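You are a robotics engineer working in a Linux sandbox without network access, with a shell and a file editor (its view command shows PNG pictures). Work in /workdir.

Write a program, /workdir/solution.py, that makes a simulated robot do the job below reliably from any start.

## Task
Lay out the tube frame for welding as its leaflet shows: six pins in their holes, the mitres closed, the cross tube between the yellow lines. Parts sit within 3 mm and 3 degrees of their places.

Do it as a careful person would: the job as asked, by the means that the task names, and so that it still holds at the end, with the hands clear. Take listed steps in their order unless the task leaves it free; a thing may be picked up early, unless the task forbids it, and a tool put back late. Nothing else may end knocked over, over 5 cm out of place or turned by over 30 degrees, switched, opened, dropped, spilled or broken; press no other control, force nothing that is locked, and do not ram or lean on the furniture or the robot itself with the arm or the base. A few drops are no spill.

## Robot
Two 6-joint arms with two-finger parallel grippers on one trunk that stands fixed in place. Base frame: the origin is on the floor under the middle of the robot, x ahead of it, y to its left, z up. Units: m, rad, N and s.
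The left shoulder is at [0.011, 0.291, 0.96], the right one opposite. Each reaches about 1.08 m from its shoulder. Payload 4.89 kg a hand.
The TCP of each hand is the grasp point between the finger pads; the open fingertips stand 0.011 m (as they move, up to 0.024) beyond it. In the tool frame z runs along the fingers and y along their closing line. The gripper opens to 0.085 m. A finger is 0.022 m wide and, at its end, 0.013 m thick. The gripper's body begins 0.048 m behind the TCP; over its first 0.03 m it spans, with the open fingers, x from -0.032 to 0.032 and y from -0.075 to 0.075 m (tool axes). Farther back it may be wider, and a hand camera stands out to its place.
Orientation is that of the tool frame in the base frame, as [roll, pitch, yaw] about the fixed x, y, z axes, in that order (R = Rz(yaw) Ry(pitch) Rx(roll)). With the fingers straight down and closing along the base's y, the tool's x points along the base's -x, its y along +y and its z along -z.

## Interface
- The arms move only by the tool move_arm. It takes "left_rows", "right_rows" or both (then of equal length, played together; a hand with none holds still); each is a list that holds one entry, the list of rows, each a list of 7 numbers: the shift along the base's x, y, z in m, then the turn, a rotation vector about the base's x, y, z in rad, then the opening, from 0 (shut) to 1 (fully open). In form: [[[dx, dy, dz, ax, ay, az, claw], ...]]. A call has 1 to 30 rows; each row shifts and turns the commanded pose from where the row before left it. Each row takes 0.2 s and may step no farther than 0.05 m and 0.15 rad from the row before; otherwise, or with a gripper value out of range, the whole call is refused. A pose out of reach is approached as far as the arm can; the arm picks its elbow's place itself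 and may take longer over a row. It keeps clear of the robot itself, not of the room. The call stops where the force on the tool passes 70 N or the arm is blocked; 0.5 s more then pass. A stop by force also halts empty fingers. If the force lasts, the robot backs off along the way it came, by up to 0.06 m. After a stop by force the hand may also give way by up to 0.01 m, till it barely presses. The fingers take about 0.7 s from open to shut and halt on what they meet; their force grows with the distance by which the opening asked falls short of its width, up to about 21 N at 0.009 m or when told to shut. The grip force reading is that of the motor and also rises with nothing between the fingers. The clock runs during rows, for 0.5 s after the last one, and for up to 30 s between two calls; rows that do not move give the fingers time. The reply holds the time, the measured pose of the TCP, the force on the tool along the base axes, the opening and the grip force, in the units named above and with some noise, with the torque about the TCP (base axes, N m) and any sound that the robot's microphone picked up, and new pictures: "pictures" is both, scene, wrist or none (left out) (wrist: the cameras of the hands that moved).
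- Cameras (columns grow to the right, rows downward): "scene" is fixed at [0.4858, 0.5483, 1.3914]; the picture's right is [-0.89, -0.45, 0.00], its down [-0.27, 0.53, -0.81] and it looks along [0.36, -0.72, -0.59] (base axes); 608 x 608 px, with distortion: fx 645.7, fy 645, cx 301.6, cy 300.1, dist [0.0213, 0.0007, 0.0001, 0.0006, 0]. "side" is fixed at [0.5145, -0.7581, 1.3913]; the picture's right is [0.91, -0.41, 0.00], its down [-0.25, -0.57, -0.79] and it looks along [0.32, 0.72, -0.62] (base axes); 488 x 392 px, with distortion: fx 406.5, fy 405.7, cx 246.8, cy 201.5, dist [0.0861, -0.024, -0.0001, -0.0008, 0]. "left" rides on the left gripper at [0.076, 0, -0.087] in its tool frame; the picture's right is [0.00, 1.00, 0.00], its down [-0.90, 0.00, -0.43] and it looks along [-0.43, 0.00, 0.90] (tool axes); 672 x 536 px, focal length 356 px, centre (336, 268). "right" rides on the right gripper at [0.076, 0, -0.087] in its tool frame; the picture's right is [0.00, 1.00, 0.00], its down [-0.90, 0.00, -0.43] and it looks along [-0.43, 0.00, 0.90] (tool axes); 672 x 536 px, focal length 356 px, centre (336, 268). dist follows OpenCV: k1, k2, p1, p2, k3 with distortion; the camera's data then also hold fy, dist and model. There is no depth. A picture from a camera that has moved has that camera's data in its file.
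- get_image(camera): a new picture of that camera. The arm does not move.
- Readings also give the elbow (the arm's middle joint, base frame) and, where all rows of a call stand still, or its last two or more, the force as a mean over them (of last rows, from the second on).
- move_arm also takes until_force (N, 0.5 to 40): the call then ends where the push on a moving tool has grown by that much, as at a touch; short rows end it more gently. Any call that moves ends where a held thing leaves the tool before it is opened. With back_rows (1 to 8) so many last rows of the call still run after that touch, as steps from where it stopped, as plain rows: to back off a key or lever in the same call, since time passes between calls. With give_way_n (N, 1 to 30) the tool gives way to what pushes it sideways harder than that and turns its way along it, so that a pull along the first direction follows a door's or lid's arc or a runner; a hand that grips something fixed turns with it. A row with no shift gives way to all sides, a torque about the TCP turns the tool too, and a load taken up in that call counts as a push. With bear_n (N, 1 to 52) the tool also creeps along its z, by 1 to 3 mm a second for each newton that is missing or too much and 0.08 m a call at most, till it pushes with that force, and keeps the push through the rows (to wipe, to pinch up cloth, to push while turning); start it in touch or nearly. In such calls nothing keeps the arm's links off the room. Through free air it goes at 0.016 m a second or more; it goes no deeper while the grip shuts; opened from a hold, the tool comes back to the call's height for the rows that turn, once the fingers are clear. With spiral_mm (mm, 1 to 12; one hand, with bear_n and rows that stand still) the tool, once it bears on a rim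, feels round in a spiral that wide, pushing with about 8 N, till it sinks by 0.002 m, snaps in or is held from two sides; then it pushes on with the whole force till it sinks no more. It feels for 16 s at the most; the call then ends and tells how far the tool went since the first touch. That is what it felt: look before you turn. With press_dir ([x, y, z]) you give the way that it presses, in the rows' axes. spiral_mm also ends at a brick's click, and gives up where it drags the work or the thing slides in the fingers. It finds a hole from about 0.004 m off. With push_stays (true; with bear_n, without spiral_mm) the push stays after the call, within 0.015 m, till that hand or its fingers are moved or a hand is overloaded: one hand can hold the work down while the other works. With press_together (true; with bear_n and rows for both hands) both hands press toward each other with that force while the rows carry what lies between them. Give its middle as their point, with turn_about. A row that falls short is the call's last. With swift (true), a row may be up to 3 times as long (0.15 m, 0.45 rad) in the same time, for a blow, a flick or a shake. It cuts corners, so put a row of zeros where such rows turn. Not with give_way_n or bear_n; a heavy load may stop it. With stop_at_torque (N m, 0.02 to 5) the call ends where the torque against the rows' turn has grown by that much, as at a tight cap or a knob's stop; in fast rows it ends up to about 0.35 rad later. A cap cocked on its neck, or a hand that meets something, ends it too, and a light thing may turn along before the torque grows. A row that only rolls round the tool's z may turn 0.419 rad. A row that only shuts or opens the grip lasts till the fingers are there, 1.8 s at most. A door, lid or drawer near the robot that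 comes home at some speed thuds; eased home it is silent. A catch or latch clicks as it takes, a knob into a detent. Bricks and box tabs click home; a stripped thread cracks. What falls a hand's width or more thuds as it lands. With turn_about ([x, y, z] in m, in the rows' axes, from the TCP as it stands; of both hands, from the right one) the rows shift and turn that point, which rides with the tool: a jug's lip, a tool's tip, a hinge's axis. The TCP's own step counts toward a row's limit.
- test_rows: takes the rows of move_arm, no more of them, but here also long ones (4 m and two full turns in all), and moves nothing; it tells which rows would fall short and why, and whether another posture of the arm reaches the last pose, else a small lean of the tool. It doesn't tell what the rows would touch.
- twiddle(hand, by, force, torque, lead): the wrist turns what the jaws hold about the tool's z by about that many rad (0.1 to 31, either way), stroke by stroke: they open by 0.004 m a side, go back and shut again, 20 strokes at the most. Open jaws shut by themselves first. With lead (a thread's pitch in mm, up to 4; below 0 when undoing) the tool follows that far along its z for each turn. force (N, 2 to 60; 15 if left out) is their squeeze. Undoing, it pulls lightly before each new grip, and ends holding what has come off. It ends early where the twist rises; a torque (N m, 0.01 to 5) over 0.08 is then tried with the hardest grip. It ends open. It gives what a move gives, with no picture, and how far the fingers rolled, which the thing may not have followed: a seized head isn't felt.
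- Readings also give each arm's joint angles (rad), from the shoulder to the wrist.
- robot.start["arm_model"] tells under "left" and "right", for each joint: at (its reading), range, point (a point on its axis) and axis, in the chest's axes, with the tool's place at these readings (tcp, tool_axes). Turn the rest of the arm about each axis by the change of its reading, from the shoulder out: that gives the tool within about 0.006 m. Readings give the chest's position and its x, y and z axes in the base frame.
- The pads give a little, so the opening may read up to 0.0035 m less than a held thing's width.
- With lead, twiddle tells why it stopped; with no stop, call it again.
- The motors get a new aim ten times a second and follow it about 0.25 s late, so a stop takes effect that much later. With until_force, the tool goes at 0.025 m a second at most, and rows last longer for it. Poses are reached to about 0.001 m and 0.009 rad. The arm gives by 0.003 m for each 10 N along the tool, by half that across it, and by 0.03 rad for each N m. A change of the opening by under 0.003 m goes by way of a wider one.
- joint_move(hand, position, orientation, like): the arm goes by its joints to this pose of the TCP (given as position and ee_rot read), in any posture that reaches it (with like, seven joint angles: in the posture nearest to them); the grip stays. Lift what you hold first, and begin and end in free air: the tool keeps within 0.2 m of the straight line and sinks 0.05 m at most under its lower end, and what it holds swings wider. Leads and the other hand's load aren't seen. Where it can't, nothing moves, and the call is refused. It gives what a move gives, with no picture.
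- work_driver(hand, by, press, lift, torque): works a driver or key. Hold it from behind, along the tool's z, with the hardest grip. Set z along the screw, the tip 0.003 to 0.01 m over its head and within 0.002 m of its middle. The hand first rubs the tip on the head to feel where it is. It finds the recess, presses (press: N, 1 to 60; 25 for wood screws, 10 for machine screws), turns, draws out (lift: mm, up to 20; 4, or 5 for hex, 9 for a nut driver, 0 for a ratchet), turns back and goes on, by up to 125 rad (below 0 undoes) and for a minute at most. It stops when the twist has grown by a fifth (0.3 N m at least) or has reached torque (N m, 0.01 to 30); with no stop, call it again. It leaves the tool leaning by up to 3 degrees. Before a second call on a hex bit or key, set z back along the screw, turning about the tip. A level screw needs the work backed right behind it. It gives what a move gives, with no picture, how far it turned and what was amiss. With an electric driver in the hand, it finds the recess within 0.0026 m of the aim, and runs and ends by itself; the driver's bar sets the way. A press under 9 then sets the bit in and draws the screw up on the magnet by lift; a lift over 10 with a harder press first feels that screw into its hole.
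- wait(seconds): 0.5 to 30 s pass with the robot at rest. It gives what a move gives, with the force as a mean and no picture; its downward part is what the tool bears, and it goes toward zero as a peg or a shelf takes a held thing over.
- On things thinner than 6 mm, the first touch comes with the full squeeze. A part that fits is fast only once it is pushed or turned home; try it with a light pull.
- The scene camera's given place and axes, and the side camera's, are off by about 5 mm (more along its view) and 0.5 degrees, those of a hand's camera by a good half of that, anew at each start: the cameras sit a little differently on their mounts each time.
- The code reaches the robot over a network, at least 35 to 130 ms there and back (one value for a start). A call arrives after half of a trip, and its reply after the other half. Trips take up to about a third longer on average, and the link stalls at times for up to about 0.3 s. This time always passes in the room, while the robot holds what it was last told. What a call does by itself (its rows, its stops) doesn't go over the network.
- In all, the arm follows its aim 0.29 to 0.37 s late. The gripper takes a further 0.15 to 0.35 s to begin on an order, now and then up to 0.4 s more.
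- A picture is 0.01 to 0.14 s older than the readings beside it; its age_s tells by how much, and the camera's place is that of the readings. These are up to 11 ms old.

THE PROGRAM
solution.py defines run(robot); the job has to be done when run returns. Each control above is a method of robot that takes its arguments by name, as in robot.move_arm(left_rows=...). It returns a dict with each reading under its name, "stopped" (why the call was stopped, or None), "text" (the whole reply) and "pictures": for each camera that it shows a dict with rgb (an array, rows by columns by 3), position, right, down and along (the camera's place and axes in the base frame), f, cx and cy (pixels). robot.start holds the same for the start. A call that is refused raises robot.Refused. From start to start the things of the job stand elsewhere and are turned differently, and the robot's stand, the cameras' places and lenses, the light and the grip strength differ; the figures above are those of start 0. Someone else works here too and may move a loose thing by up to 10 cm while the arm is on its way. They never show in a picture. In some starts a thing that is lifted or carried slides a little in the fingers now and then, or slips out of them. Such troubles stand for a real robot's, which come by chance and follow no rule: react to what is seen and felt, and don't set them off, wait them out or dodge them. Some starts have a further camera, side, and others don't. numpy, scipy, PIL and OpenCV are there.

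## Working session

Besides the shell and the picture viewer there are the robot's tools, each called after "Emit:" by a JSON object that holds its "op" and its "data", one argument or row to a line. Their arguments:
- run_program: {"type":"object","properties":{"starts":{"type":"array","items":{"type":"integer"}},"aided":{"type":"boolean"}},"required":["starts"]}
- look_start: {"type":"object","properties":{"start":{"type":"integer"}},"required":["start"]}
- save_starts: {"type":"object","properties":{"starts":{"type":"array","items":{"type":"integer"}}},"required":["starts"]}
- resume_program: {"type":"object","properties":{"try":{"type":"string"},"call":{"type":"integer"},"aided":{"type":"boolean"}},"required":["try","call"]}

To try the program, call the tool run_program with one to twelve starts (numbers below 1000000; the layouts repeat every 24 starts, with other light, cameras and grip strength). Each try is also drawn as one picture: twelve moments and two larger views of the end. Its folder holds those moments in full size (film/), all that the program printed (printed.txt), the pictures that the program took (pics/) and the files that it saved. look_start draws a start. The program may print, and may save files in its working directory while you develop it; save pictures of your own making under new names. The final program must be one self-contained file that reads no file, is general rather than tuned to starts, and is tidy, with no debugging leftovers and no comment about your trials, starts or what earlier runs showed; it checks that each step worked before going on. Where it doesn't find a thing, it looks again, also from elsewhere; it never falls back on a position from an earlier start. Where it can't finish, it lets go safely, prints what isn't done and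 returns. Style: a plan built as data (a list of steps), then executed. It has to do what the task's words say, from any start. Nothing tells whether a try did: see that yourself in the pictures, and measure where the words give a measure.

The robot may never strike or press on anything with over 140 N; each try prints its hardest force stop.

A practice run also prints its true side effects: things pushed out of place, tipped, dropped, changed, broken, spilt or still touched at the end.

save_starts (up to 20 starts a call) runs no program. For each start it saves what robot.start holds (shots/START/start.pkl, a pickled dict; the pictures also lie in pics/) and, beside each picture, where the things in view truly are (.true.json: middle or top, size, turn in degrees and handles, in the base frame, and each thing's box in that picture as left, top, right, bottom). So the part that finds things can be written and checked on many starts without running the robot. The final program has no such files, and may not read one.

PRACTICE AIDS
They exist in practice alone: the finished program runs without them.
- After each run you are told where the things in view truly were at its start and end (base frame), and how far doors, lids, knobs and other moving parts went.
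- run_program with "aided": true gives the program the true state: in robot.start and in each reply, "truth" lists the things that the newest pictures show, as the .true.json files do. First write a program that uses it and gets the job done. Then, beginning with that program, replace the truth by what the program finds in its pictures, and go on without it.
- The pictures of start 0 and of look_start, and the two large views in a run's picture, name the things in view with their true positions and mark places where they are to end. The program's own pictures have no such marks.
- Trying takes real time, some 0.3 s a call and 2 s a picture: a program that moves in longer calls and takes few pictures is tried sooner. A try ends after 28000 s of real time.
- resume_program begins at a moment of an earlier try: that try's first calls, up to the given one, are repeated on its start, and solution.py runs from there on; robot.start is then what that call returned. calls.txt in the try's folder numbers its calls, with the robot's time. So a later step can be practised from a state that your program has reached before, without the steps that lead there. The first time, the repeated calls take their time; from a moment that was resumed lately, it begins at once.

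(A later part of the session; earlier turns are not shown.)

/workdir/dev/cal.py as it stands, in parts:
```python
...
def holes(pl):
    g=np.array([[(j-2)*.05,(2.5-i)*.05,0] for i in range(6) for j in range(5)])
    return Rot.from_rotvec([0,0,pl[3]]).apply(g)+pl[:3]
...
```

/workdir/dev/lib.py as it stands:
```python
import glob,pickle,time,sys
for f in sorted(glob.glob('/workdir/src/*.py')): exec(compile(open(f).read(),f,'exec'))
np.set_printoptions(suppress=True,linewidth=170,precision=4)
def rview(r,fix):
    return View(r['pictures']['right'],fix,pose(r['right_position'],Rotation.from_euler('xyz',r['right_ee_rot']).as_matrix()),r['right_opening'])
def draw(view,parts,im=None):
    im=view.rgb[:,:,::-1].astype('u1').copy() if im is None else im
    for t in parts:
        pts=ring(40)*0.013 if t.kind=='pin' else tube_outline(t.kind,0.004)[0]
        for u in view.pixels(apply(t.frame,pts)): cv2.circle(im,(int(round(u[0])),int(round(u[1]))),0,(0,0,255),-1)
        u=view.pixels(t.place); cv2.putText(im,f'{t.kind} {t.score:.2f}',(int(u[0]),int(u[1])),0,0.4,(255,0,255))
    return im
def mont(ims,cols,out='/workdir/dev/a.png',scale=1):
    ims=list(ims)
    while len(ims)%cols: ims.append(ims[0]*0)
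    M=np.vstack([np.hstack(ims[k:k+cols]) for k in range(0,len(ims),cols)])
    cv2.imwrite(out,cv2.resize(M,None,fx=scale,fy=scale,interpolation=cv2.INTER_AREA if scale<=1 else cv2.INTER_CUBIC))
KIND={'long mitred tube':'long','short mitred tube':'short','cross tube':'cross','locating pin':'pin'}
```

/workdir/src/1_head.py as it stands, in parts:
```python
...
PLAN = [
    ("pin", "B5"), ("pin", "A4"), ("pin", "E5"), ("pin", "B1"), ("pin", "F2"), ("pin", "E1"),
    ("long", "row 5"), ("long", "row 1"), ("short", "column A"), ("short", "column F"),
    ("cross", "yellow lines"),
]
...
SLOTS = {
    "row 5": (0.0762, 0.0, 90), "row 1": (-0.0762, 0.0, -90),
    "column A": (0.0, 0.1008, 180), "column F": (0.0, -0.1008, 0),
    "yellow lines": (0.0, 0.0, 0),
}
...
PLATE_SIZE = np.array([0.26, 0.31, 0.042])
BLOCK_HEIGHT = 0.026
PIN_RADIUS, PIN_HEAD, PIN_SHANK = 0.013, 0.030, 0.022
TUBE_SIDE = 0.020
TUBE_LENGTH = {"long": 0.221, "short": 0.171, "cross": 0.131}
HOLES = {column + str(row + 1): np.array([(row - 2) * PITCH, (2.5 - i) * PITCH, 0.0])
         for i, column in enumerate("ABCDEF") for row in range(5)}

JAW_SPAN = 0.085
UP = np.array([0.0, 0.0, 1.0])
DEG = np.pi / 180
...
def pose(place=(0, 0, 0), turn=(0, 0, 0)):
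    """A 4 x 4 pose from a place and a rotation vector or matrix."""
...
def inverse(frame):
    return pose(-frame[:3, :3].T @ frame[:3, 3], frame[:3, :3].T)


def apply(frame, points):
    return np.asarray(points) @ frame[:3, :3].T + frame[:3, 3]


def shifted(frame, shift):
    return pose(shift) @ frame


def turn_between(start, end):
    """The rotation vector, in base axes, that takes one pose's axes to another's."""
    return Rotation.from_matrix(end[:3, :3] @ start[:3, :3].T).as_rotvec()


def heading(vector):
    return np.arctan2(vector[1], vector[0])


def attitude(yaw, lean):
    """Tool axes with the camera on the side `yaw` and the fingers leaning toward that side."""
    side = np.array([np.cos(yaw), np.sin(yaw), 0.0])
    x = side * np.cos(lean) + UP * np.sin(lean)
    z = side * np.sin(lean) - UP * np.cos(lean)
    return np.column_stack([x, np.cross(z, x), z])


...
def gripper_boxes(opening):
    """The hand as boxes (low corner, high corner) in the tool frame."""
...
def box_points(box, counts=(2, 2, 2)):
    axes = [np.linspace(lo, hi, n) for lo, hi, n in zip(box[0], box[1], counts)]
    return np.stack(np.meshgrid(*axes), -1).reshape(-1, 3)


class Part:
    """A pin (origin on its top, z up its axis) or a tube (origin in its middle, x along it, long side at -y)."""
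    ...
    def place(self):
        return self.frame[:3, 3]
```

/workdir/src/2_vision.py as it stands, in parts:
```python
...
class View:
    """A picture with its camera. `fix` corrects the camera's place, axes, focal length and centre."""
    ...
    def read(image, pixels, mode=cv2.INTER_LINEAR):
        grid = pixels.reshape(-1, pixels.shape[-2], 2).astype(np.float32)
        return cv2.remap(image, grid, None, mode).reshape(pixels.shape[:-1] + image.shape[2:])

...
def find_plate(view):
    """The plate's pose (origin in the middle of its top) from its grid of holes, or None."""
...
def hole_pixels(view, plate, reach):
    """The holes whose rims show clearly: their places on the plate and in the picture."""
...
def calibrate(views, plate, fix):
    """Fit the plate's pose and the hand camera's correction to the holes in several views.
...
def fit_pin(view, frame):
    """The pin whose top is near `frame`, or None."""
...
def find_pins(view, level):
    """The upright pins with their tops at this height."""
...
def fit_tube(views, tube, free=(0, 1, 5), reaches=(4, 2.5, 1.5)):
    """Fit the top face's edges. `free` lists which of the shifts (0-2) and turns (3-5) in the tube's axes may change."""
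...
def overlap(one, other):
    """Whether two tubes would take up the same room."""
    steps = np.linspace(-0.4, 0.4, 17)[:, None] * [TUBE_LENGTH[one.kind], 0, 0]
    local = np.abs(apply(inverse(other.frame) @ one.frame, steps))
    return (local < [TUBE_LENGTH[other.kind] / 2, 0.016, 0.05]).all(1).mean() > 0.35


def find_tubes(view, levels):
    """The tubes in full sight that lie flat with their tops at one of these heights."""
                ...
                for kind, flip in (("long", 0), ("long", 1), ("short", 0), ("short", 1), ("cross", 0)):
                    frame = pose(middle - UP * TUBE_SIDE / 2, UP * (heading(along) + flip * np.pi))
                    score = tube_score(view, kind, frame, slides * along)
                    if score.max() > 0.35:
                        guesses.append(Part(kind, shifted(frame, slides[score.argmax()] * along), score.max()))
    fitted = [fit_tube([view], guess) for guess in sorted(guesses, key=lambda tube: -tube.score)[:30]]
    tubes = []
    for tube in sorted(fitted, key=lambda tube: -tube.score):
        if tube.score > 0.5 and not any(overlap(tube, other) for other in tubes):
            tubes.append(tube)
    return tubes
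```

```bash
cd /workdir; cat > src/3_arm.py <<'E'

# ---------------------------------------------------------------- the arm

class Hand:
    """The right hand: what it can reach, its newest reading, and `aim`, the pose that it was last told."""

    def __init__(self, robot):
        self.robot = robot
        model, real = robot.start["arm_model"]["right"], [0, 1, 3, 4, 5, 6]
        chest = np.array(robot.start["chest position"])
        self.home_joints = np.array(model["at"])[real]
        self.limits = np.array(model["range"])[real]
        self.pivots = np.array(model["point"])[real] + chest
        self.axes = np.array(model["axis"])[real]
        self.home = pose(model["tcp"] + chest, np.transpose(model["tool_axes"]))
        self.note(robot.start)
        self.aim, self.claw = self.tool, 1.0

    def note(self, reading):
        self.reading = reading
        self.tool = pose(reading["right_position"], Rotation.from_euler("xyz", reading["right_ee_rot"]).as_matrix())
        self.opening = reading["right_opening"]
        self.force = np.array(reading.get("right_mean force", reading["right_wrist_force"]))

    def joints(self, frame):
        """The joint angles for a pose, the last one between -pi and pi; None if the arm is too short."""
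        angles = self.home_joints.copy()
        angles[0] += heading(frame[:3, 3] - self.pivots[0]) - heading(self.home[:3, 3] - self.pivots[0])
        angles[5] += angles[0] - self.home_joints[0] + heading(self.home[:, 1]) - heading(frame[:, 1])
        for _ in range(40):
            chain, pivots, axes = np.eye(4), [], []
            for pivot, axis, angle in zip(self.pivots, self.axes, angles - self.home_joints):
                pivots.append(apply(chain, pivot))
                axes.append(chain[:3, :3] @ axis)
                chain = chain @ pose(pivot, axis * angle) @ pose(-pivot)
            tool = chain @ self.home
            miss = np.r_[frame[:3, 3] - tool[:3, 3], turn_between(tool, frame)]
            if np.linalg.norm(miss) < 1e-4:
                angles[5] = (angles[5] + np.pi) % (2 * np.pi) - np.pi
                return angles
            slopes = np.hstack([np.cross(axes, tool[:3, 3] - pivots), axes]).T
            step = slopes.T @ np.linalg.solve(slopes @ slopes.T + 1e-5 * np.eye(6), miss)
            angles += step * min(1, 0.5 / np.abs(step).max())
            angles[2] = max(angles[2], 0.1)
        return None

    def reaches(self, frame, elbow=0.32):
        """Whether the pose is in reach with the elbow still bent so far and no joint at its end."""
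        angles = self.joints(frame)
        return (angles is not None and angles[2] > elbow
                and (angles > self.limits[:, 0] + 0.04).all() and (angles < self.limits[:, 1] - 0.04).all())

    def line_to(self, end):
        """Poses along the straight way, with the wrist turning the way round that it can."""
        start, first, last = self.aim, self.joints(self.aim), self.joints(end)
        shift, turn = end[:3, 3] - start[:3, 3], turn_between(start, end)
        if first is None or last is None or (np.linalg.norm(turn) < 0.1 and abs(last[5] - first[5]) < 2):
            count = int(max(np.linalg.norm(shift) / 0.04, np.linalg.norm(turn) / 0.12)) + 1
            return [pose(start[:3, 3] + shift * share, turn * share) @ pose(turn=start[:3, :3])
                    for share in np.arange(1, count + 1) / count]
        swing = swing_between(start[:3, 2], end[:3, 2])
        twist = abs(last[5] - first[5]) + abs(last[0] - first[0])
        count = int(max(np.linalg.norm(shift) / 0.04, np.hypot(np.linalg.norm(swing), twist) / 0.11)) + 1
        frames = []
        for share in np.arange(1, count) / count:
            frame = pose(start[:3, 3] + shift * share, swing * share) @ pose(turn=start[:3, :3])
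            angles = self.joints(frame)
            if angles is not None:
                frames.append(frame @ pose(turn=UP * (first[5] + (last[5] - first[5]) * share - angles[5])))
        return frames + [end]

    def play(self, frames, rest=2, picture=False, **options):
        """Move through the poses. Gives why the arm stopped short, or None."""
        path, rows = [self.aim], []
        for frame in frames:
            step = np.r_[frame[:3, 3] - path[-1][:3, 3], turn_between(path[-1], frame)]
            count = int(max(np.linalg.norm(step[:3]) / 0.049, np.linalg.norm(step[3:]) / 0.149)) + 1
            rows += [[*(step / count).tolist(), self.claw]] * count
            path.append(frame)
        rows += [[0.0] * 6 + [self.claw]] * rest
        for first in range(0, len(rows), 30):
            wanted = "wrist" if picture and first + 30 >= len(rows) else "none"
            self.note(self.robot.move_arm(right_rows=[rows[first:first + 30]], pictures=wanted, **options))
            stop = self.reading["stopped"] or ("out of reach" if "out of reach" in self.reading["text"] else None)
            if stop:
                self.aim = self.tool
                return stop
        self.aim = path[-1]
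        return None

    def move(self, end, **options):
        return self.play(self.line_to(end), **options)

    def travel(self, end, height=0.0, **options):
        """Go to a pose by way of a height at which nothing stands."""
        start, frames = self.aim, []
        if start[2, 3] < height - 0.005:
            self.aim = shifted(start, UP * (height - start[2, 3]))
            frames += [self.aim, self.aim]
        if end[2, 3] < height - 0.005:
            frames += self.line_to(shifted(end, UP * (height - end[2, 3])))
            frames += [frames[-1], end]
        else:
            frames += self.line_to(end)
        self.aim = start
        return self.play(frames, **options)

    def nudge(self, shift, **options):
        return self.play([shifted(self.aim, shift)], **options)

    def trim(self, end, within=0.0004):
        """Take out the small miss that is left after a move; the height matters least."""
        for _ in range(4):
            shift, turn = end[:3, 3] - self.tool[:3, 3], turn_between(self.tool, end)
            if np.linalg.norm(shift * [1, 1, 0.3]) < within and np.linalg.norm(turn) < 0.005:
                return
            if self.play([pose(self.aim[:3, 3] + shift, turn) @ pose(turn=self.aim[:3, :3])]):
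                return

    def set_jaws(self, width, **options):
        self.claw = min(width / JAW_SPAN, 1.0)
        self.play([], rest=5, **options)

    def park_other(self):
        """Take the left hand out of the way, to the side."""
        shift = np.array([0.42, 0.45, 1.10]) - self.robot.start["left_position"]
        count = int(np.linalg.norm(shift) / 0.045) + 1
        self.robot.move_arm(left_rows=[[[*(shift / count).tolist(), 0, 0, 0, 1]] * count])
E
python3 - <<'E'
import re
s=open('/workdir/src/1_head.py').read()
s=s.replace('''def heading(vector):''','''def swing_between(start, end):
    """The shortest rotation vector that takes one direction to another."""
    axis = np.cross(start, end)
    return axis / (np.linalg.norm(axis) + 1e-12) * np.arctan2(np.linalg.norm(axis), np.dot(start, end))


def heading(vector):''')
open('/workdir/src/1_head.py','w').write(s)
E
cat > dev/t4.py <<'E'
from lib import *
class R: start=pickle.load(open('shots/0/start.pkl','rb'))
h=Hand(R)
t0=time.time()
for name,p,yaws in [('pin',(0.98,-0.07,0.875),[330,345,30]),('B5',(0.886,0.16,0.875),[0,15,60]),('B5',(0.886,0.16,0.84),[0,15,60]),('A4',(0.836,0.21,0.875),[0,20,60]),('shortA',(0.786,0.186,0.88),[0]),('shortA',(0.786,0.186,0.85),[0]),('long5',(0.862,0.085,0.88),[90]),('long5',(0.862,0.085,0.85),[90]),('long1',(0.71,0.085,0.88),[90,270]),('shortF',(0.786,-0.015,0.88),[0,180]),('shortF',(0.786,-0.115,0.88),[0,180]),('cross',(0.786,0.085,0.88),[0,180]),('tube',(0.85,-0.15,0.88),[-15,180])]:
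    for yaw in yaws:
        out=[]
        for lean in [-22,0,10,15,22,26,30,35,40,45]:
            q=h.joints(pose(p,attitude(yaw*DEG,lean*DEG)))
            out.append(f'{lean}:{q[2]:.2f}/{q[5]:.2f}' if q is not None else f'{lean}:--')
        print(name,p[2],yaw,' '.join(out))
print(time.time()-t0)
E
python3 dev/t4.py
```

```text
pin 0.875 330 -22:-- 0:-- 10:-- 15:-- 22:-- 26:-- 30:0.16/-2.37 35:0.34/-2.38 40:0.43/-2.40 45:0.49/-2.43
pin 0.875 345 -22:-- 0:-- 10:-- 15:-- 22:0.14/-2.64 26:0.36/-2.64 30:0.48/-2.65 35:0.59/-2.66 40:0.67/-2.68 45:0.72/-2.70
pin 0.875 30 -22:-- 0:-- 10:-- 15:-- 22:0.43/2.84 26:0.57/2.84 30:0.68/2.85 35:0.78/2.86 40:0.86/2.87 45:0.92/2.88
B5 0.875 0 -22:-- 0:-- 10:-- 15:-- 22:-- 26:-- 30:-- 35:0.33/-2.67 40:0.46/-2.69 45:0.53/-2.72
B5 0.875 15 -22:-- 0:-- 10:-- 15:-- 22:-- 26:0.14/-2.92 30:0.37/-2.93 35:0.52/-2.93 40:0.62/-2.94 45:0.69/-2.95
B5 0.875 60 -22:-- 0:-- 10:-- 15:-- 22:-- 26:-- 30:0.35/2.57 35:0.51/2.58 40:0.62/2.60 45:0.70/2.63
B5 0.84 0 -22:-- 0:-- 10:-- 15:-- 22:-- 26:-- 30:0.15/-2.66 35:0.36/-2.67 40:0.47/-2.69 45:0.53/-2.72
B5 0.84 15 -22:-- 0:-- 10:-- 15:-- 22:-- 26:0.22/-2.92 30:0.40/-2.93 35:0.54/-2.93 40:0.63/-2.94 45:0.69/-2.95
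B5 0.84 60 -22:-- 0:-- 10:-- 15:-- 22:-- 26:0.18/2.56 30:0.39/2.57 35:0.53/2.58 40:0.63/2.60 45:0.70/2.63
A4 0.875 0 -22:-- 0:-- 10:-- 15:-- 22:-- 26:-- 30:0.21/-2.59 35:0.39/-2.60 40:0.49/-2.62 45:0.56/-2.65
A4 0.875 20 -22:-- 0:-- 10:-- 15:-- 22:-- 26:0.35/-2.94 30:0.49/-2.95 35:0.62/-2.95 40:0.70/-2.96 45:0.77/-2.97
A4 0.875 60 -22:-- 0:-- 10:-- 15:-- 22:-- 26:0.35/2.63 30:0.50/2.64 35:0.63/2.65 40:0.72/2.67 45:0.79/2.69
shortA 0.88 0 -22:-- 0:-- 10:-- 15:0.39/-2.57 22:0.60/-2.57 26:0.68/-2.57 30:0.75/-2.58 35:0.82/-2.59 40:0.88/-2.61 45:0.92/-2.63
shortA 0.85 0 -22:-- 0:-- 10:0.19/-2.57 15:0.44/-2.57 22:0.63/-2.57 26:0.70/-2.57 30:0.77/-2.58 35:0.83/-2.59 40:0.88/-2.61 45:0.92/-2.63
long5 0.88 90 -22:-- 0:-- 10:-- 15:-- 22:0.35/1.92 26:0.45/1.91 30:0.53/1.91 35:0.61/1.90 40:0.67/1.90 45:0.72/1.90
long5 0.85 90 -22:-- 0:-- 10:-- 15:0.15/1.94 22:0.41/1.92 26:0.49/1.91 30:0.56/1.91 35:0.63/1.90 40:0.69/1.90 45:0.74/1.90
long1 0.88 90 -22:0.50/2.20 0:0.93/2.07 10:1.07/2.03 15:1.13/2.01 22:1.21/1.99 26:1.25/1.98 30:1.29/1.98 35:1.33/1.97 40:1.37/1.97 45:1.40/1.97
long1 0.88 270 -22:1.21/-1.15 0:0.93/-1.07 10:0.76/-1.02 15:0.67/-0.99 22:0.50/-0.95 26:0.37/-0.92 30:0.17/-0.88 35:-- 40:-- 45:--
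shortF 0.88 0 -22:-- 0:0.89/-2.79 10:1.09/-2.78 15:1.17/-2.78 22:1.27/-2.78 26:1.33/-2.78 30:1.37/-2.79 35:1.42/-2.80 40:1.46/-2.81 45:1.49/-2.82
shortF 0.88 180 -22:1.27/0.36 0:0.88/0.35 10:0.61/0.33 15:0.41/0.31 22:-- 26:-- 30:-- 35:-- 40:-- 45:--
shortF 0.88 0 -22:0.52/-2.95 0:1.11/-2.91 10:1.29/-2.91 15:1.37/-2.90 22:1.46/-2.90 26:1.51/-2.90 30:1.56/-2.91 35:1.60/-2.91 40:1.64/-2.92 45:1.68/-2.93
shortF 0.88 180 -22:1.46/0.24 0:1.11/0.23 10:0.89/0.21 15:0.75/0.20 22:0.52/0.19 26:0.32/0.18 30:-- 35:-- 40:-- 45:--
cross 0.88 0 -22:-- 0:0.51/-2.69 10:0.79/-2.67 15:0.89/-2.67 22:1.01/-2.67 26:1.07/-2.67 30:1.12/-2.68 35:1.17/-2.69 40:1.22/-2.70 45:1.25/-2.73
cross 0.88 180 -22:1.01/0.47 0:0.51/0.46 10:-- 15:-- 22:-- 26:-- 30:-- 35:-- 40:-- 45:--
tube 0.88 -15 -22:-- 0:0.86/-2.71 10:1.06/-2.70 15:1.14/-2.69 22:1.24/-2.69 26:1.29/-2.69 30:1.34/-2.70 35:1.38/-2.71 40:1.42/-2.72 45:1.45/-2.74
tube 0.88 180 -22:1.29/0.18 0:0.86/0.17 10:0.55/0.16 15:0.30/0.15 22:-- 26:-- 30:-- 35:-- 40:-- 45:--
8.744110822677612
```

```bash
cd /workdir; python3 - <<'E'
s=open('/workdir/src/3_arm.py').read()
a=s.index('    def __init__(self, robot):'); b=s.index('    def note(self')
s=s[:a]+'''    def __init__(self, robot):
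        self.robot = robot
        model = robot.start["arm_model"]["right"]
        pivots, axes = np.array(model["point"]), np.array(model["axis"])
        flat = pivots - np.outer(pivots @ axes[1], axes[1])
        self.shoulder = pivots[0] + robot.start["chest position"]
        self.upper_arm, self.forearm = np.linalg.norm(flat[3:5] - flat[[1, 3]], axis=1)
        self.wrist_offset = (pivots[6] - pivots[0]) @ axes[1]
        self.wrist_link = (pivots[4] - pivots[6]) @ axes[5]
        self.hand_length = (model["tcp"] - pivots[4]) @ axes[6]
        self.roll_limit = model["range"][6][1]
        self.note(robot.start)
        self.aim, self.claw = self.tool, 1.0

'''+s[b:]
a=s.index('    def joints(self'); b=s.index('    def play(self')
s=s[:a]+'''    def joints(self, frame):
        """The shoulder's turn, the elbow's bend (0 when stretched out) and the wrist's roll for a pose."""
        wrist = frame[:3, 3] - self.hand_length * frame[:3, 2] - self.shoulder
        turn = heading(wrist) - np.arcsin(self.wrist_offset / np.hypot(*wrist[:2]))
        side = np.array([-np.sin(turn), np.cos(turn), 0])
        link = unit(np.cross(frame[:3, 2], side))
        span = np.linalg.norm(wrist - self.wrist_offset * side - self.wrist_link * link)
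        bend = (span ** 2 - self.upper_arm ** 2 - self.forearm ** 2) / (2 * self.upper_arm * self.forearm)
        return turn, np.arccos(min(bend, 1)), np.arctan2(link @ frame[:3, 1], -link @ frame[:3, 0])

    def reaches(self, frame, bend=0.36):
        _, elbow, roll = self.joints(frame)
        return elbow > bend and abs(roll) < self.roll_limit - 0.04

    def line_to(self, start, end):
        """Poses along the straight way, with the wrist rolling the way round that it can."""
        (turn0, _, roll0), (turn1, _, roll1) = self.joints(start), self.joints(end)
        shift, swing = end[:3, 3] - start[:3, 3], swing_between(start[:3, 2], end[:3, 2])
        twist = abs(roll1 - roll0 - turn1 + turn0)
        count = int(max(np.linalg.norm(shift) / 0.04, np.hypot(np.linalg.norm(swing), twist) / 0.12)) + 1
        frames = []
        for share in np.arange(1, count) / count:
            frame = pose(start[:3, 3] + shift * share, swing * share) @ pose(turn=start[:3, :3])
            frames.append(frame @ pose(turn=UP * (roll0 + (roll1 - roll0) * share - self.joints(frame)[2])))
        return frames + [end]

'''+s[b:]
a=s.index('    def move(self'); b=s.index('    def nudge(self')
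s=s[:a]+'''    def travel(self, end, height=0.0, **options):
        """Go to a pose, across at no less than the given height."""
        over_start, over_end = (raised(frame, height) for frame in (self.aim, end))
        frames = self.line_to(over_start, over_end)
        if over_start[2, 3] > self.aim[2, 3] + 0.005:
            frames = [over_start, over_start] + frames
        if over_end[2, 3] > end[2, 3]:
            frames += [over_end, end]
        return self.play(frames, **options)

'''+s[b:]
open('/workdir/src/3_arm.py','w').write(s)
s=open('/workdir/src/1_head.py').read()
s=s.replace('''def turn_between(''','''def raised(frame, height):
    return shifted(frame, UP * max(height - frame[2, 3], 0))


def unit(vector):
    return vector / (np.linalg.norm(vector) + 1e-12)


def turn_between(''')
s=s.replace("return axis / (np.linalg.norm(axis) + 1e-12) * np","return unit(axis) * np")
open('/workdir/src/1_head.py','w').write(s)
E
cat > dev/t4.py <<'E'
from lib import *
log=pickle.load(open('runs/006_start0/log.pkl','rb'))
class R: start=log[0][1]
h=Hand(R)
print(h.upper_arm,h.forearm,h.wrist_offset,h.wrist_link,h.hand_length)
for t,r in log[::4]:
    if 'right_position' in r:
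        h.note(r); print(t,np.array(h.joints(h.tool))-np.array(r['right_joint angles'])[[0,3,6]])
E
python3 dev/t4.py
```

```text
0.4249677035168951 0.39194211260153666 0.13402499999999998 0.10003848 0.24218436000000002
start [-0.0001 -0.001   0.0005]
above [-0.0001 -0.0012 -0.0003]
show [ 0.0009  0.0004 -0.0012]
over2 [-0.0011 -0.001  -0.0007]
in [-0.0002 -0.0032  0.0004]
in [-0.0007  0.0036 -0.0012]
in [-0.0007  0.0035 -0.0024]
a [ 0.0008 -0.0009 -0.0007]
over [ 0.0007 -0.0035 -0.0002]
open [-0.     -0.0004  0.0011]
```

```bash
cd /workdir; ls runs/006_start0/pics | head -8; head -5 runs/006_start0/calls.txt | cut -c1-200; du -sh runs/*  | tail -3; df -h /workdir | tail -1; cat runs/006_start0/pics/$(ls runs/006_start0/pics | grep json | sed -n 6p) | head -30
```

```text
000_left.json
000_left.png
000_right.json
000_right.png
000_scene.json
000_scene.png
000_side.json
000_side.png
1 4.8 s move_arm
2 8.2 s move_arm
3 8.2 s get_image
4 12.6 s move_arm
5 12.7 s get_image
20M	runs/007_start6
21M	runs/007_start8
20M	runs/007_start9
/dev/vda        252G  2.0G   80G   3% /
{"position": [0.5988, 0.2805, 1.0282], "right": [1.0, 0.0015, 0.0033], "down": [-0.0034, 0.0114, 0.9999], "along": [0.0014, -0.9999, 0.0114], "f": 355.6, "cx": 336.0, "cy": 268.0, "age_s": 0.027}
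```

```bash
cd /workdir; cat > src/4_job.py <<'E'

# ---------------------------------------------------------------- choosing a grip

def hand_points(opening):
    """Points all over the hand, its camera and the wrist, in the tool frame."""
    boxes = list(gripper_boxes(opening)) + list(np.array(HAND_BOXES))
    return np.vstack([box_points(box, np.clip(np.ceil((box[1] - box[0]) / 0.008), 3, 8).astype(int)) for box in boxes])


def clearance(points, boxes):
    """How far the points stay from the boxes, each given as (pose of its middle, half its size)."""
    gaps = []
    for frame, half in boxes:
        outside = np.abs(apply(inverse(frame), points)) - half
        gaps.append((np.linalg.norm(outside.clip(0), axis=1) + outside.max(1).clip(None, 0)).min())
    return min(gaps)


def holds(kind):
    """Ways to hold a part: (cost, the tool's pose in the part's frame)."""
    if kind == "pin":
        return [(cost, pose(turn=attitude(0, lean * DEG))) for cost, lean in ((0, 35), (2, 39), (2, 30))]
    leans = ((0, 24), (1, 28), (1.5, 20), (3, 33), (3, 12), (4, 0), (5, -12), (6, -22))
    return [(cost + extra, pose(UP * height, attitude(side, lean * DEG)))
            for side in (0, np.pi) for cost, lean in leans for extra, height in ((0, 0.019), (1.5, 0.023))]


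def spins(kind, picking):
    """Turns about a part's z that make no odds, or that the closing jaws take out: (cost, pose)."""
    if kind == "pin":
        angles = [(0, angle) for angle in range(0, 360, 10)]
    elif picking:
        angles = [(0, 0), (1, 4), (1, -4), (2, 8), (2, -8)]
    else:
        angles = [(0, 0), (0, 180)] if kind == "cross" else [(0, 0)]
    return [(cost, pose(turn=UP * angle * DEG)) for cost, angle in angles]


# ---------------------------------------------------------------- the job

class Failed(Exception):
    """A step did not work out."""


class Job:
    """What is known of the bench, and the steps that change it."""

    def __init__(self, robot):
        self.hand = Hand(robot)
        self.fix = np.zeros(9)
        self.plate = None
        self.loose, self.laid = [], {}

    # ---- looking

    def view(self):
        return View(self.hand.reading["pictures"]["right"], self.fix, self.hand.tool, self.hand.opening)

    def look(self, point, height, yaw, lean):
        """A picture from `height` above the point, with the point a little above the picture's middle."""
        for more in (0, 8, -8, 16, -16, 24, -24):
            axes = attitude(yaw * DEG, (lean + more) * DEG)
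            ray = axes @ SIGHT
            frame = pose(point + ray * height / ray[2] - axes @ CAMERA, axes)
            if self.hand.reaches(frame) and frame[2, 3] > self.hover - 0.005:
                self.hand.travel(frame, self.hover, picture=True)
                return self.view()
        return None

    @property
    def hover(self):
        return 0.9 if self.plate is None else self.plate[2, 3] + 0.095

    @property
    def bench(self):
        return self.plate[2, 3] - PLATE_SIZE[2]

    def locate_plate(self):
        """Find the plate, and calibrate the hand's camera on its holes."""
        self.hand.park_other()
        for lookout in LOOKOUTS:
            self.hand.travel(pose(lookout, attitude(np.pi, 0)), picture=True)
            views = [self.view()]
            self.plate = find_plate(views[0])
            if self.plate is None:
                continue
            for x, y, height, yaw, lean in CALIBRATION_VIEWS:
                views.append(self.look(apply(self.plate, (x, y, 0)), height, yaw, lean))
            self.plate, self.fix, count, miss = calibrate([view for view in views if view], self.plate, np.zeros(9))
            if count > 60 and miss < 0.3:
                return
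        raise Failed("the fixture plate was not found")

    def survey(self):
        """Find the loose parts."""
        self.hand.claw, self.loose = 1.0, []
        for x, y, height, yaw, lean in SURVEY_VIEWS:
            view = self.look(np.array([self.plate[0, 3] + x, self.plate[1, 3] + y, self.bench]), height, yaw, lean)
            if view:
                self.learn(find_pins(view, self.bench + BLOCK_HEIGHT + PIN_HEAD) + find_tubes(view, [self.bench + TUBE_SIDE]))

    def learn(self, parts):
        for part in parts:
            if not any(same(part, other) for other in self.laid.values()):
                self.loose = [other for other in self.loose if not same(part, other)] + [part]

    def plate_in(self, view):
        """The plate's pose as this very view has it."""
        places, pixels = hole_pixels(view, self.plate, 0.003)
        if len(places) < 4:
            return self.plate
        fit = least_squares(lambda x: (view.pixels(apply(self.plate @ pose((x[0], x[1], 0), UP * x[2]), places)) - pixels).ravel(),
                            np.zeros(3), loss="soft_l1", f_scale=0.3, x_scale=1e-3)
        return self.plate @ pose((fit.x[0], fit.x[1], 0), UP * fit.x[2])

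    # ---- planning

    def goal(self, target):
        """Where a part is to end, in the plate's frame."""
        if target in HOLES:
            return pose(HOLES[target] + UP * PIN_HEAD)
        x, y, turn = SLOTS[target]
        return pose((x, y, TUBE_SIDE / 2), UP * turn * DEG)

    def obstacles(self, but):
        boxes = [(self.plate @ pose(-UP * PLATE_SIZE[2] / 2), PLATE_SIZE / 2), (pose(UP * (self.bench - 1)), np.array([9, 9, 1]))]
        return boxes + [part.box for part in self.loose + list(self.laid.values()) if part is not but]

    def best_pose(self, part, frame, hold, picking):
        """The cheapest tool pose that holds the part at `frame`: (cost, pose)."""
        points, boxes = hand_points(part.width + JAW_PLAY), self.obstacles(part)
        options = []
        for cost, spin in spins(part.kind, picking):
            tool = frame @ spin @ hold
            if self.hand.reaches(tool) and self.hand.reaches(raised(tool, self.hover)):
                _, elbow, roll = self.hand.joints(raised(tool, self.hover))
                options.append((cost + 4 * max(0.7 - elbow, 0) + 0.3 * abs(roll - self.hand.joints(self.hand.aim)[2]), tool))
        best = (np.inf, None)
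        for cost, tool in sorted(options, key=lambda option: option[0]):
            if cost < best[0]:
                gap = clearance(apply(tool, points), boxes)
                cost += np.inf if gap < 0.001 else 1500 * max(0.004 - gap, 0)
                best = min(best, (cost, tool), key=lambda option: option[0])
        return best

    def best_grip(self, part, goal):
        """The cheapest way to take the part to its goal: (cost, tool pose to pick it, hold)."""
        best = (np.inf, None, None)
        for cost, hold in sorted(holds(part.kind), key=lambda option: option[0]):
            if cost < best[0]:
                pick_cost, tool = self.best_pose(part, part.frame, hold, True)
                if cost + pick_cost < best[0]:
                    cost += pick_cost + self.best_pose(part, goal, hold, False)[0]
                    best = min(best, (cost, tool, hold), key=lambda option: option[0])
        return best

    # ---- handling

    def refit(self, view, part):
        """The part as this view shows it, near where it was; None if it is not there."""
        if part.kind == "pin":
            return fit_pin(view, part.frame)
        found = fit_tube([view], part, reaches=(7, 4, 2.5, 1.5))
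        return found if found.score > 0.6 else None

    def pick(self, kind, goal):
        """Take a part of this kind. Gives it, with its frame in the tool's."""
        hand = self.hand
        parts = [part for part in self.loose if part.kind == kind]
        if not parts:
            raise Failed("none was found")
        part = min(parts, key=lambda part: self.best_grip(part, goal)[0])
        _, tool, hold = self.best_grip(part, goal)
        if tool is None:
            raise Failed("no grip reaches it")
        hand.claw = (part.width + JAW_PLAY) / JAW_SPAN
        hand.travel(raised(tool, self.hover), self.hover, picture=True)
        view = self.view()
        found = self.refit(view, part)
        self.loose.remove(part)
        if found is None:
            raise Failed("it was no longer there")
        self.learn(find_pins(view, self.bench + BLOCK_HEIGHT + PIN_HEAD))
        self.loose = [other for other in self.loose if not same(found, other)]
        tool = found.frame @ inverse(part.frame) @ tool
        hand.travel(raised(tool, self.hover))
        if hand.travel(tool, until_force=8):
            hand.travel(raised(hand.aim, self.hover))
            raise Failed("the fingers met something on their way down")
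        hand.set_jaws(0, picture=True)
        held = inverse(hand.tool) @ found.frame
        if kind == "pin":
            held = pose(held[:3, 3] * [1, 0, 1], inverse(hold)[:3, :3])
        else:
            held = pose(held[:3, 3] * [1, 0, 1], inverse(hold)[:3, :3])
        if abs(hand.opening - part.width) > 0.003:
            hand.set_jaws(part.width + JAW_PLAY)
            hand.travel(raised(hand.aim, self.hover))
            raise Failed("the jaws did not close on it")
        hand.travel(raised(hand.aim, self.hover), picture=True)
        return Part(kind, held)

    def in_hand(self, view, held):
        part = Part(held.kind, self.hand.tool @ held.frame)
        if held.kind == "pin":
            found = fit_pin(view, part.frame)
        else:
            found = fit_tube([view], part, free=(0, 1, 2, 4, 5), reaches=(12, 7, 4, 2.5, 1.5))
        if found is None or self.hand.opening < held.width - 0.004:
            raise Failed("it left the fingers")
        return Part(held.kind, inverse(self.hand.tool) @ found.frame, found.score)

    def put(self, held, target):
        hand, goal = self.hand, self.goal(target)
        _, tool = self.best_pose(held, self.plate @ goal, inverse(held.frame), False)
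        goal = inverse(self.plate) @ tool @ held.frame
        above = 0.026 if held.kind == "pin" else 0.036
        if hand.travel(shifted(tool, UP * above), self.hover, picture=True) or hand.opening < held.width - 0.004:
            raise Failed("it left the fingers")
        view = self.view()
        held = self.in_hand(view, held)
        tool = self.plate_in(view) @ goal @ inverse(held.frame)
        hand.travel(shifted(tool, UP * above))
        hand.trim(shifted(tool, UP * above))
        hand.nudge(-UP * (above + 0.004), until_force=5, picture=True)
        if hand.tool[2, 3] > tool[2, 3] + 0.004:
            hand.nudge(UP * 0.004, picture=True)
            hand.nudge(-UP * (hand.tool[2, 3] - tool[2, 3] + 0.004), until_force=10, picture=True)
        hand.set_jaws(held.width + JAW_PLAY)
        hand.travel(raised(hand.aim, self.hover), picture=True)
        found = self.refit(self.view(), Part(held.kind, self.plate @ goal))
        self.laid[target] = found or Part(held.kind, self.plate @ goal)

    def lay(self, kind, target):
        for _ in range(2):
            try:
                self.put(self.pick(kind, self.plate @ self.goal(target)), target)
                return
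            except Failed as why:
                print(f"{kind} for {target}: {why}")
                self.survey()


def same(one, other):
    """Whether two sightings are of one part."""
    if "pin" in (one.kind, other.kind):
        return one.kind == other.kind and np.linalg.norm(one.place - other.place) < 0.02
    return overlap(one, other)


def run(robot):
    job = Job(robot)
    job.locate_plate()
    job.survey()
    for kind, target in PLAN:
        job.lay(kind, target)
    job.look(job.plate[:3, 3], 0.3, 350, 25)
E
python3 - <<'E'
s=open('/workdir/src/1_head.py').read()
s=s.replace('''JAW_SPAN = 0.085
''','''# The hand, in the tool frame: its camera, the line of sight above the fingers, and boxes round what is behind them.
JAW_SPAN, JAW_PLAY = 0.085, 0.012
CAMERA, SIGHT = np.array([0.076, 0.0, -0.087]), np.array([-0.36, 0.0, 0.93])
HAND_BOXES = [
    ((-0.038, -0.038, -0.170), (0.038, 0.038, -0.090)),
    ((-0.057, -0.018, -0.125), (-0.030, 0.018, -0.083)),
    ((0.060, -0.013, -0.118), (0.098, 0.013, -0.083)),
]

# Places of the hand from which to look for the plate.
LOOKOUTS = [(0.72, 0.03, 1.0), (0.68, -0.2, 1.05), (0.6, 0.15, 1.05), (0.55, 0.0, 1.1)]

# Views: the point looked at (x, y from the plate's middle), the camera's height over it, the hand's yaw and lean.
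CALIBRATION_VIEWS = [
    (0.0, 0.0, 0.20, 180, -5), (0.0, -0.04, 0.21, 90, 25), (0.0, 0.03, 0.20, 90, -10), (-0.02, -0.03, 0.21, 270, 5),
    (0.03, 0.06, 0.21, 355, 28), (0.0, 0.0, 0.32, 355, 25), (-0.06, -0.11, 0.21, 355, 25),
]
SURVEY_VIEWS = [(-0.08, -0.36, 0.40, 345, 25), (0.13, -0.25, 0.30, 345, 28), (0.13, -0.42, 0.30, 335, 28)]

''')
s=s.replace('''        return self.frame[:3, 3]
''','''        return self.frame[:3, 3]

    @property
    def width(self):
        return 2 * PIN_RADIUS if self.kind == "pin" else TUBE_SIDE

    @property
    def box(self):
        """The pose of the middle and half the size of the box round it."""
        if self.kind == "pin":
            length = PIN_HEAD + PIN_SHANK
            return self.frame @ pose(-UP * length / 2), np.array([PIN_RADIUS, PIN_RADIUS, length / 2])
        return self.frame, np.array([TUBE_LENGTH[self.kind], TUBE_SIDE, TUBE_SIDE]) / 2
''')
s=s.replace('''(0.0762, 0.0, 90), "row 1": (-0.0762''','''(0.0763, 0.0, 90), "row 1": (-0.0763''')
open('/workdir/src/1_head.py','w').write(s)
s=open('/workdir/src/2_vision.py').read()
s=s.replace("if tube.score > 0.5 and not","if tube.score > 0.62 and not")
open('/workdir/src/2_vision.py','w').write(s)
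E
cat > dev/debug.py <<'E'


# ================= development logging (not part of the program) =================
import pickle as _pickle, sys as _sys, traceback as _tb
_run, _LOG, _JOB = run, [], []
class _Spy:
    def __init__(s, robot): s.r=robot; s.start=robot.start; s.Refused=robot.Refused; s.n=0
    def __getattr__(s, name):
        def call(**k):
            r=getattr(s.r,name)(**k); s.n+=1
            st=[f for f in _tb.extract_stack()[:-1] if f.name not in ('play','run','<module>','call')]
            e={a:b for a,b in r.items() if a not in('pictures',) and not a.startswith(('left_','chest'))}
            e['pictures']={c:{a:b for a,b in p.items() if a!='rgb'} for c,p in r.get('pictures',{}).items()}
            e.update(n=s.n,name=name,args=k,where=[f'{f.name}:{f.lineno}' for f in st[-4:]])
            if _JOB: e.update(aim=_JOB[0].hand.aim.copy())
            _LOG.append(e); return r
        return call
def _note(tag,**k): _LOG.append(dict(note=tag,**k))
def _wrap(cls,name):
    f=getattr(cls,name)
    def g(self,*a,**k):
        try: out=f(self,*a,**k)
        except Exception as ex:
            _note(name,args=[_plain(x) for x in a],error=repr(ex)); raise
        _note(name,args=[_plain(x) for x in a],out=_plain(out),plate=self.plate,fix=self.fix,loose=_plain(self.loose) if name in('survey','search') else None); return out
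    setattr(cls,name,g)
def _plain(x):
    if isinstance(x,Part): return dict(vars(x))
    if isinstance(x,View): return 'view'
    if isinstance(x,(list,tuple)): return [_plain(y) for y in x]
    return x
for _n in ('locate_plate','survey','search','plate_in','refit','pick','in_hand','put','lay','inspect'):
    if hasattr(Job,_n): _wrap(Job,_n)
_init=Job.__init__
def _i(self,robot): _init(self,robot); _JOB[:]=[self]
Job.__init__=_i
def run(robot):
    try: _run(_Spy(robot))
    finally:
        st={a:b for a,b in robot.start.items() if a!='pictures'}
        _pickle.dump([st]+_LOG,open('log.pkl','wb'))
E
cat > dev/build.sh <<'E'
#!/bin/bash
cd /workdir; cat src/*.py > solution.py
[ "$1" = final ] || cat dev/debug.py >> solution.py
python3 -m py_compile solution.py && wc -l solution.py
E
chmod +x dev/build.sh; dev/build.sh
cat > dev/t5.py <<'E'
from lib import *
class R: start=pickle.load(open('shots/0/start.pkl','rb'))
for y0 in (0.085,-0.015):
    j=Job(R); j.plate=pose((0.786,y0,0.782))
    j.hand.travel=lambda f,*a,**k: print(f[:3,3],np.degrees(np.arcsin(f[2,0])).round(),np.array(j.hand.joints(f)).round(2))
    j.view=lambda:1
    for x,y,h,yaw,lean in CALIBRATION_VIEWS: j.look(apply(j.plate,(x,y,0)),h,yaw,lean) or print('none',yaw,lean)
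    for x,y,h,yaw,lean in SURVEY_VIEWS: j.look(apply(j.plate,(x,y,-.042)),h,yaw,lean) or print('none',yaw,lean)
print([np.array(j.hand.joints(pose(l,attitude(np.pi,0)))).round(2) for l in LOOKOUTS])
E
python3 dev/t5.py
```

```text
865 solution.py
[0.771 0.085 0.902] -5.0 [0.47 0.72 0.47]
[ 0.786  -0.0012  0.881 ] 25.0 [0.24 1.12 1.84]
[0.786  0.1027 0.8875] 6.0 [0.45 0.54 2.02]
[0.766  0.0623 0.8987] 5.0 [ 0.46  0.61 -1.1 ]
[0.7648 0.1495 0.8795] 28.0 [ 0.61  0.93 -2.5 ]
[0.7326 0.0897 0.991 ] 25.0 [ 0.56  1.09 -2.54]
[ 0.68  -0.021  0.881] 25.0 [ 0.46  1.62 -2.63]
[ 0.6491 -0.2597  1.029 ] 25.0 [ 0.11  1.87 -2.81]
[ 0.8559 -0.1489  0.9275] 28.0 [ 0.23  1.26 -2.7 ]
[ 0.8596 -0.3087  0.9275] 28.0 [ 0.04  1.39 -2.72]
[ 0.771 -0.015  0.902] -5.0 [0.36 1.03 0.36]
[ 0.786  -0.1012  0.881 ] 25.0 [0.11 1.26 1.69]
[0.786  0.046  0.9095] -10.0 [0.46 0.4  2.04]
[ 0.766  -0.0377  0.8987] 5.0 [ 0.35  0.96 -1.22]
[0.7648 0.0495 0.8795] 28.0 [ 0.5   1.24 -2.61]
[ 0.7326 -0.0103  0.991 ] 25.0 [ 0.44  1.35 -2.65]
[ 0.68  -0.121  0.881] 25.0 [ 0.31  1.81 -2.78]
[ 0.6491 -0.3597  1.029 ] 25.0 [-0.1   1.95 -2.99]
[ 0.8559 -0.2489  0.9275] 28.0 [ 0.1   1.39 -2.82]
[ 0.8596 -0.4087  0.9275] 28.0 [-0.11  1.45 -2.85]
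[array([0.43, 0.86, 0.43]), array([0.14, 1.35, 0.14]), array([0.64, 0.81, 0.64]), array([0.5 , 1.28, 0.5 ])]
```

Emit:
{"op": "run_program", "data": {
  "starts": [0,9,15],
  "aided": true
}}

```text
start 0: the program ran to its end; ended at 456 s after 154 calls; force stops 0; side effects: none; picture: runs/008_start0/film.png
truly, at the start (base frame, m): locating pin middle [0.947, -0.066, 0.77], turned -92.0 degrees; locating pin middle [0.945, -0.12, 0.77], turned -92.0 degrees; locating pin middle [0.944, -0.174, 0.77], turned -92.0 degrees; locating pin middle [0.942, -0.228, 0.77], turned -92.0 degrees; locating pin middle [0.94, -0.282, 0.77], turned -92.0 degrees; locating pin middle [0.938, -0.336, 0.77], turned -92.0 degrees; long mitred tube middle [0.785, -0.157, 0.75], turned 172.0 degrees; short mitred tube middle [0.718, -0.232, 0.75], turned 178.0 degrees; short mitred tube middle [0.784, -0.337, 0.75], turned 6.0 degrees; long mitred tube middle [0.843, -0.422, 0.75], turned -3.0 degrees; cross tube middle [0.799, -0.286, 0.75], turned 2.0 degrees
truly, at the end (base frame, m): locating pin middle [0.886, 0.16, 0.786], turned -66.0 degrees; locating pin middle [0.886, 0.01, 0.786], turned -82.0 degrees; locating pin middle [0.836, 0.21, 0.786], turned -62.0 degrees; locating pin middle [0.736, -0.04, 0.786], turned -71.0 degrees; locating pin middle [0.686, 0.16, 0.786], turned -61.0 degrees; locating pin middle [0.686, 0.01, 0.786], turned -62.0 degrees; long mitred tube middle [0.861, 0.083, 0.792], turned 90.0 degrees; short mitred tube middle [0.783, -0.015, 0.792], turned 0.0 degrees; short mitred tube middle [0.785, 0.186, 0.792], turned -180.0 degrees; long mitred tube middle [0.843, -0.422, 0.75], turned -3.0 degrees; cross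 tube middle [0.78, 0.086, 0.792], turned 180.0 degrees; new roll middle [0.766, 0.405, 0.758], turned -90.0 degrees; roll board middle [0.801, 0.405, 0.75], turned -90.0 degrees; new roll middle [0.846, 0.405, 0.758], turned -90.0 degrees; black pin block middle [0.943, -0.201, 0.753], turned -92.0 degrees; leaflet middle [1.143, -0.046, 0.873], turned -87.0 degrees
long for row 1: none was found
long for row 1: none was found

start 9: the program ran to its end; ended at 454 s after 155 calls; force stops 0; side effects: none; picture: runs/008_start9/film.png
truly, at the start (base frame, m): locating pin middle [0.96, -0.117, 0.77], turned -102.0 degrees; locating pin middle [0.949, -0.17, 0.77], turned -102.0 degrees; locating pin middle [0.938, -0.223, 0.77], turned -102.0 degrees; locating pin middle [0.927, -0.275, 0.77], turned -102.0 degrees; locating pin middle [0.917, -0.328, 0.77], turned -102.0 degrees; locating pin middle [0.906, -0.381, 0.77], turned -102.0 degrees; long mitred tube middle [0.72, -0.101, 0.75], turned -178.0 degrees; short mitred tube middle [0.711, -0.194, 0.75], turned 160.0 degrees; short mitred tube middle [0.774, -0.325, 0.75], turned -12.0 degrees; long mitred tube middle [0.735, -0.399, 0.75], turned -10.0 degrees; cross tube middle [0.768, -0.26, 0.75], turned -2.0 degrees
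truly, at the end (base frame, m): locating pin middle [0.686, 0.16, 0.786], turned -82.0 degrees; locating pin middle [0.836, 0.21, 0.786], turned -72.0 degrees; locating pin middle [0.886, 0.16, 0.786], turned -71.0 degrees; locating pin middle [0.886, 0.01, 0.786], turned -79.0 degrees; locating pin middle [0.686, 0.01, 0.786], turned -71.0 degrees; locating pin middle [0.736, -0.04, 0.786], turned -79.0 degrees; long mitred tube middle [0.72, -0.101, 0.75], turned -178.0 degrees; short mitred tube middle [0.784, 0.186, 0.792], turned 180.0 degrees; short mitred tube middle [0.784, -0.014, 0.792], turned 0.0 degrees; long mitred tube middle [0.865, -0.039, 0.792], turned -165.0 degrees; cross tube middle [0.783, 0.086, 0.792], turned 180.0 degrees; new roll middle [0.766, 0.405, 0.758], turned -90.0 degrees; roll board middle [0.801, 0.405, 0.75], turned -90.0 degrees; new roll middle [0.846, 0.405, 0.758], turned -90.0 degrees; leaflet middle [1.145, 0.02, 0.873], turned -92.0 degrees
long for row 5: it left the fingers
long for row 5: none was found
long for row 1: none was found
long for row 1: none was found

start 15: the program ran to its end; ended at 495 s after 179 calls; force stops 0; side effects: none; picture: runs/008_start15/film.png
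truly, at the start (base frame, m): locating pin middle [0.974, -0.13, 0.77], turned -100.0 degrees; locating pin middle [0.965, -0.184, 0.77], turned -100.0 degrees; locating pin middle [0.955, -0.237, 0.77], turned -100.0 degrees; locating pin middle [0.946, -0.29, 0.77], turned -100.0 degrees; locating pin middle [0.937, -0.343, 0.77], turned -100.0 degrees; locating pin middle [0.928, -0.396, 0.77], turned -100.0 degrees; long mitred tube middle [0.724, -0.12, 0.75], turned -174.0 degrees; short mitred tube middle [0.762, -0.208, 0.75], turned -14.0 degrees; short mitred tube middle [0.715, -0.333, 0.75], turned -1.0 degrees; long mitred tube middle [0.747, -0.388, 0.75], turned -2.0 degrees; cross tube middle [0.808, -0.285, 0.75], turned 4.0 degrees; new roll middle [0.766, 0.405, 0.758], turned -90.0 degrees; roll board middle [0.801, 0.405, 0.75], turned -90.0 degrees
truly, at the end (base frame, m): locating pin middle [0.686, 0.16, 0.786], turned -79.0 degrees; locating pin middle [0.736, -0.04, 0.786], turned -79.0 degrees; locating pin middle [0.886, 0.16, 0.786], turned -70.0 degrees; locating pin middle [0.686, 0.01, 0.786], turned -78.0 degrees; locating pin middle [0.836, 0.21, 0.786], turned -60.0 degrees; locating pin middle [0.886, 0.01, 0.786], turned -70.0 degrees; long mitred tube middle [0.708, 0.084, 0.792], turned -90.0 degrees; short mitred tube middle [0.785, 0.186, 0.792], turned 180.0 degrees; short mitred tube middle [0.784, -0.014, 0.812], turned 0.0 degrees; long mitred tube middle [0.862, 0.082, 0.792], turned 90.0 degrees; cross tube middle [0.786, 0.084, 0.792], turned 180.0 degrees; new roll middle [0.766, 0.405, 0.758], turned -90.0 degrees; roll board middle [0.801, 0.405, 0.75], turned -90.0 degrees; new roll middle [0.846, 0.405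, 0.758], turned -90.0 degrees; leaflet middle [1.14, 0.074, 0.873], turned -97.0 degrees
long for row 1: the fingers met something on their way down
```

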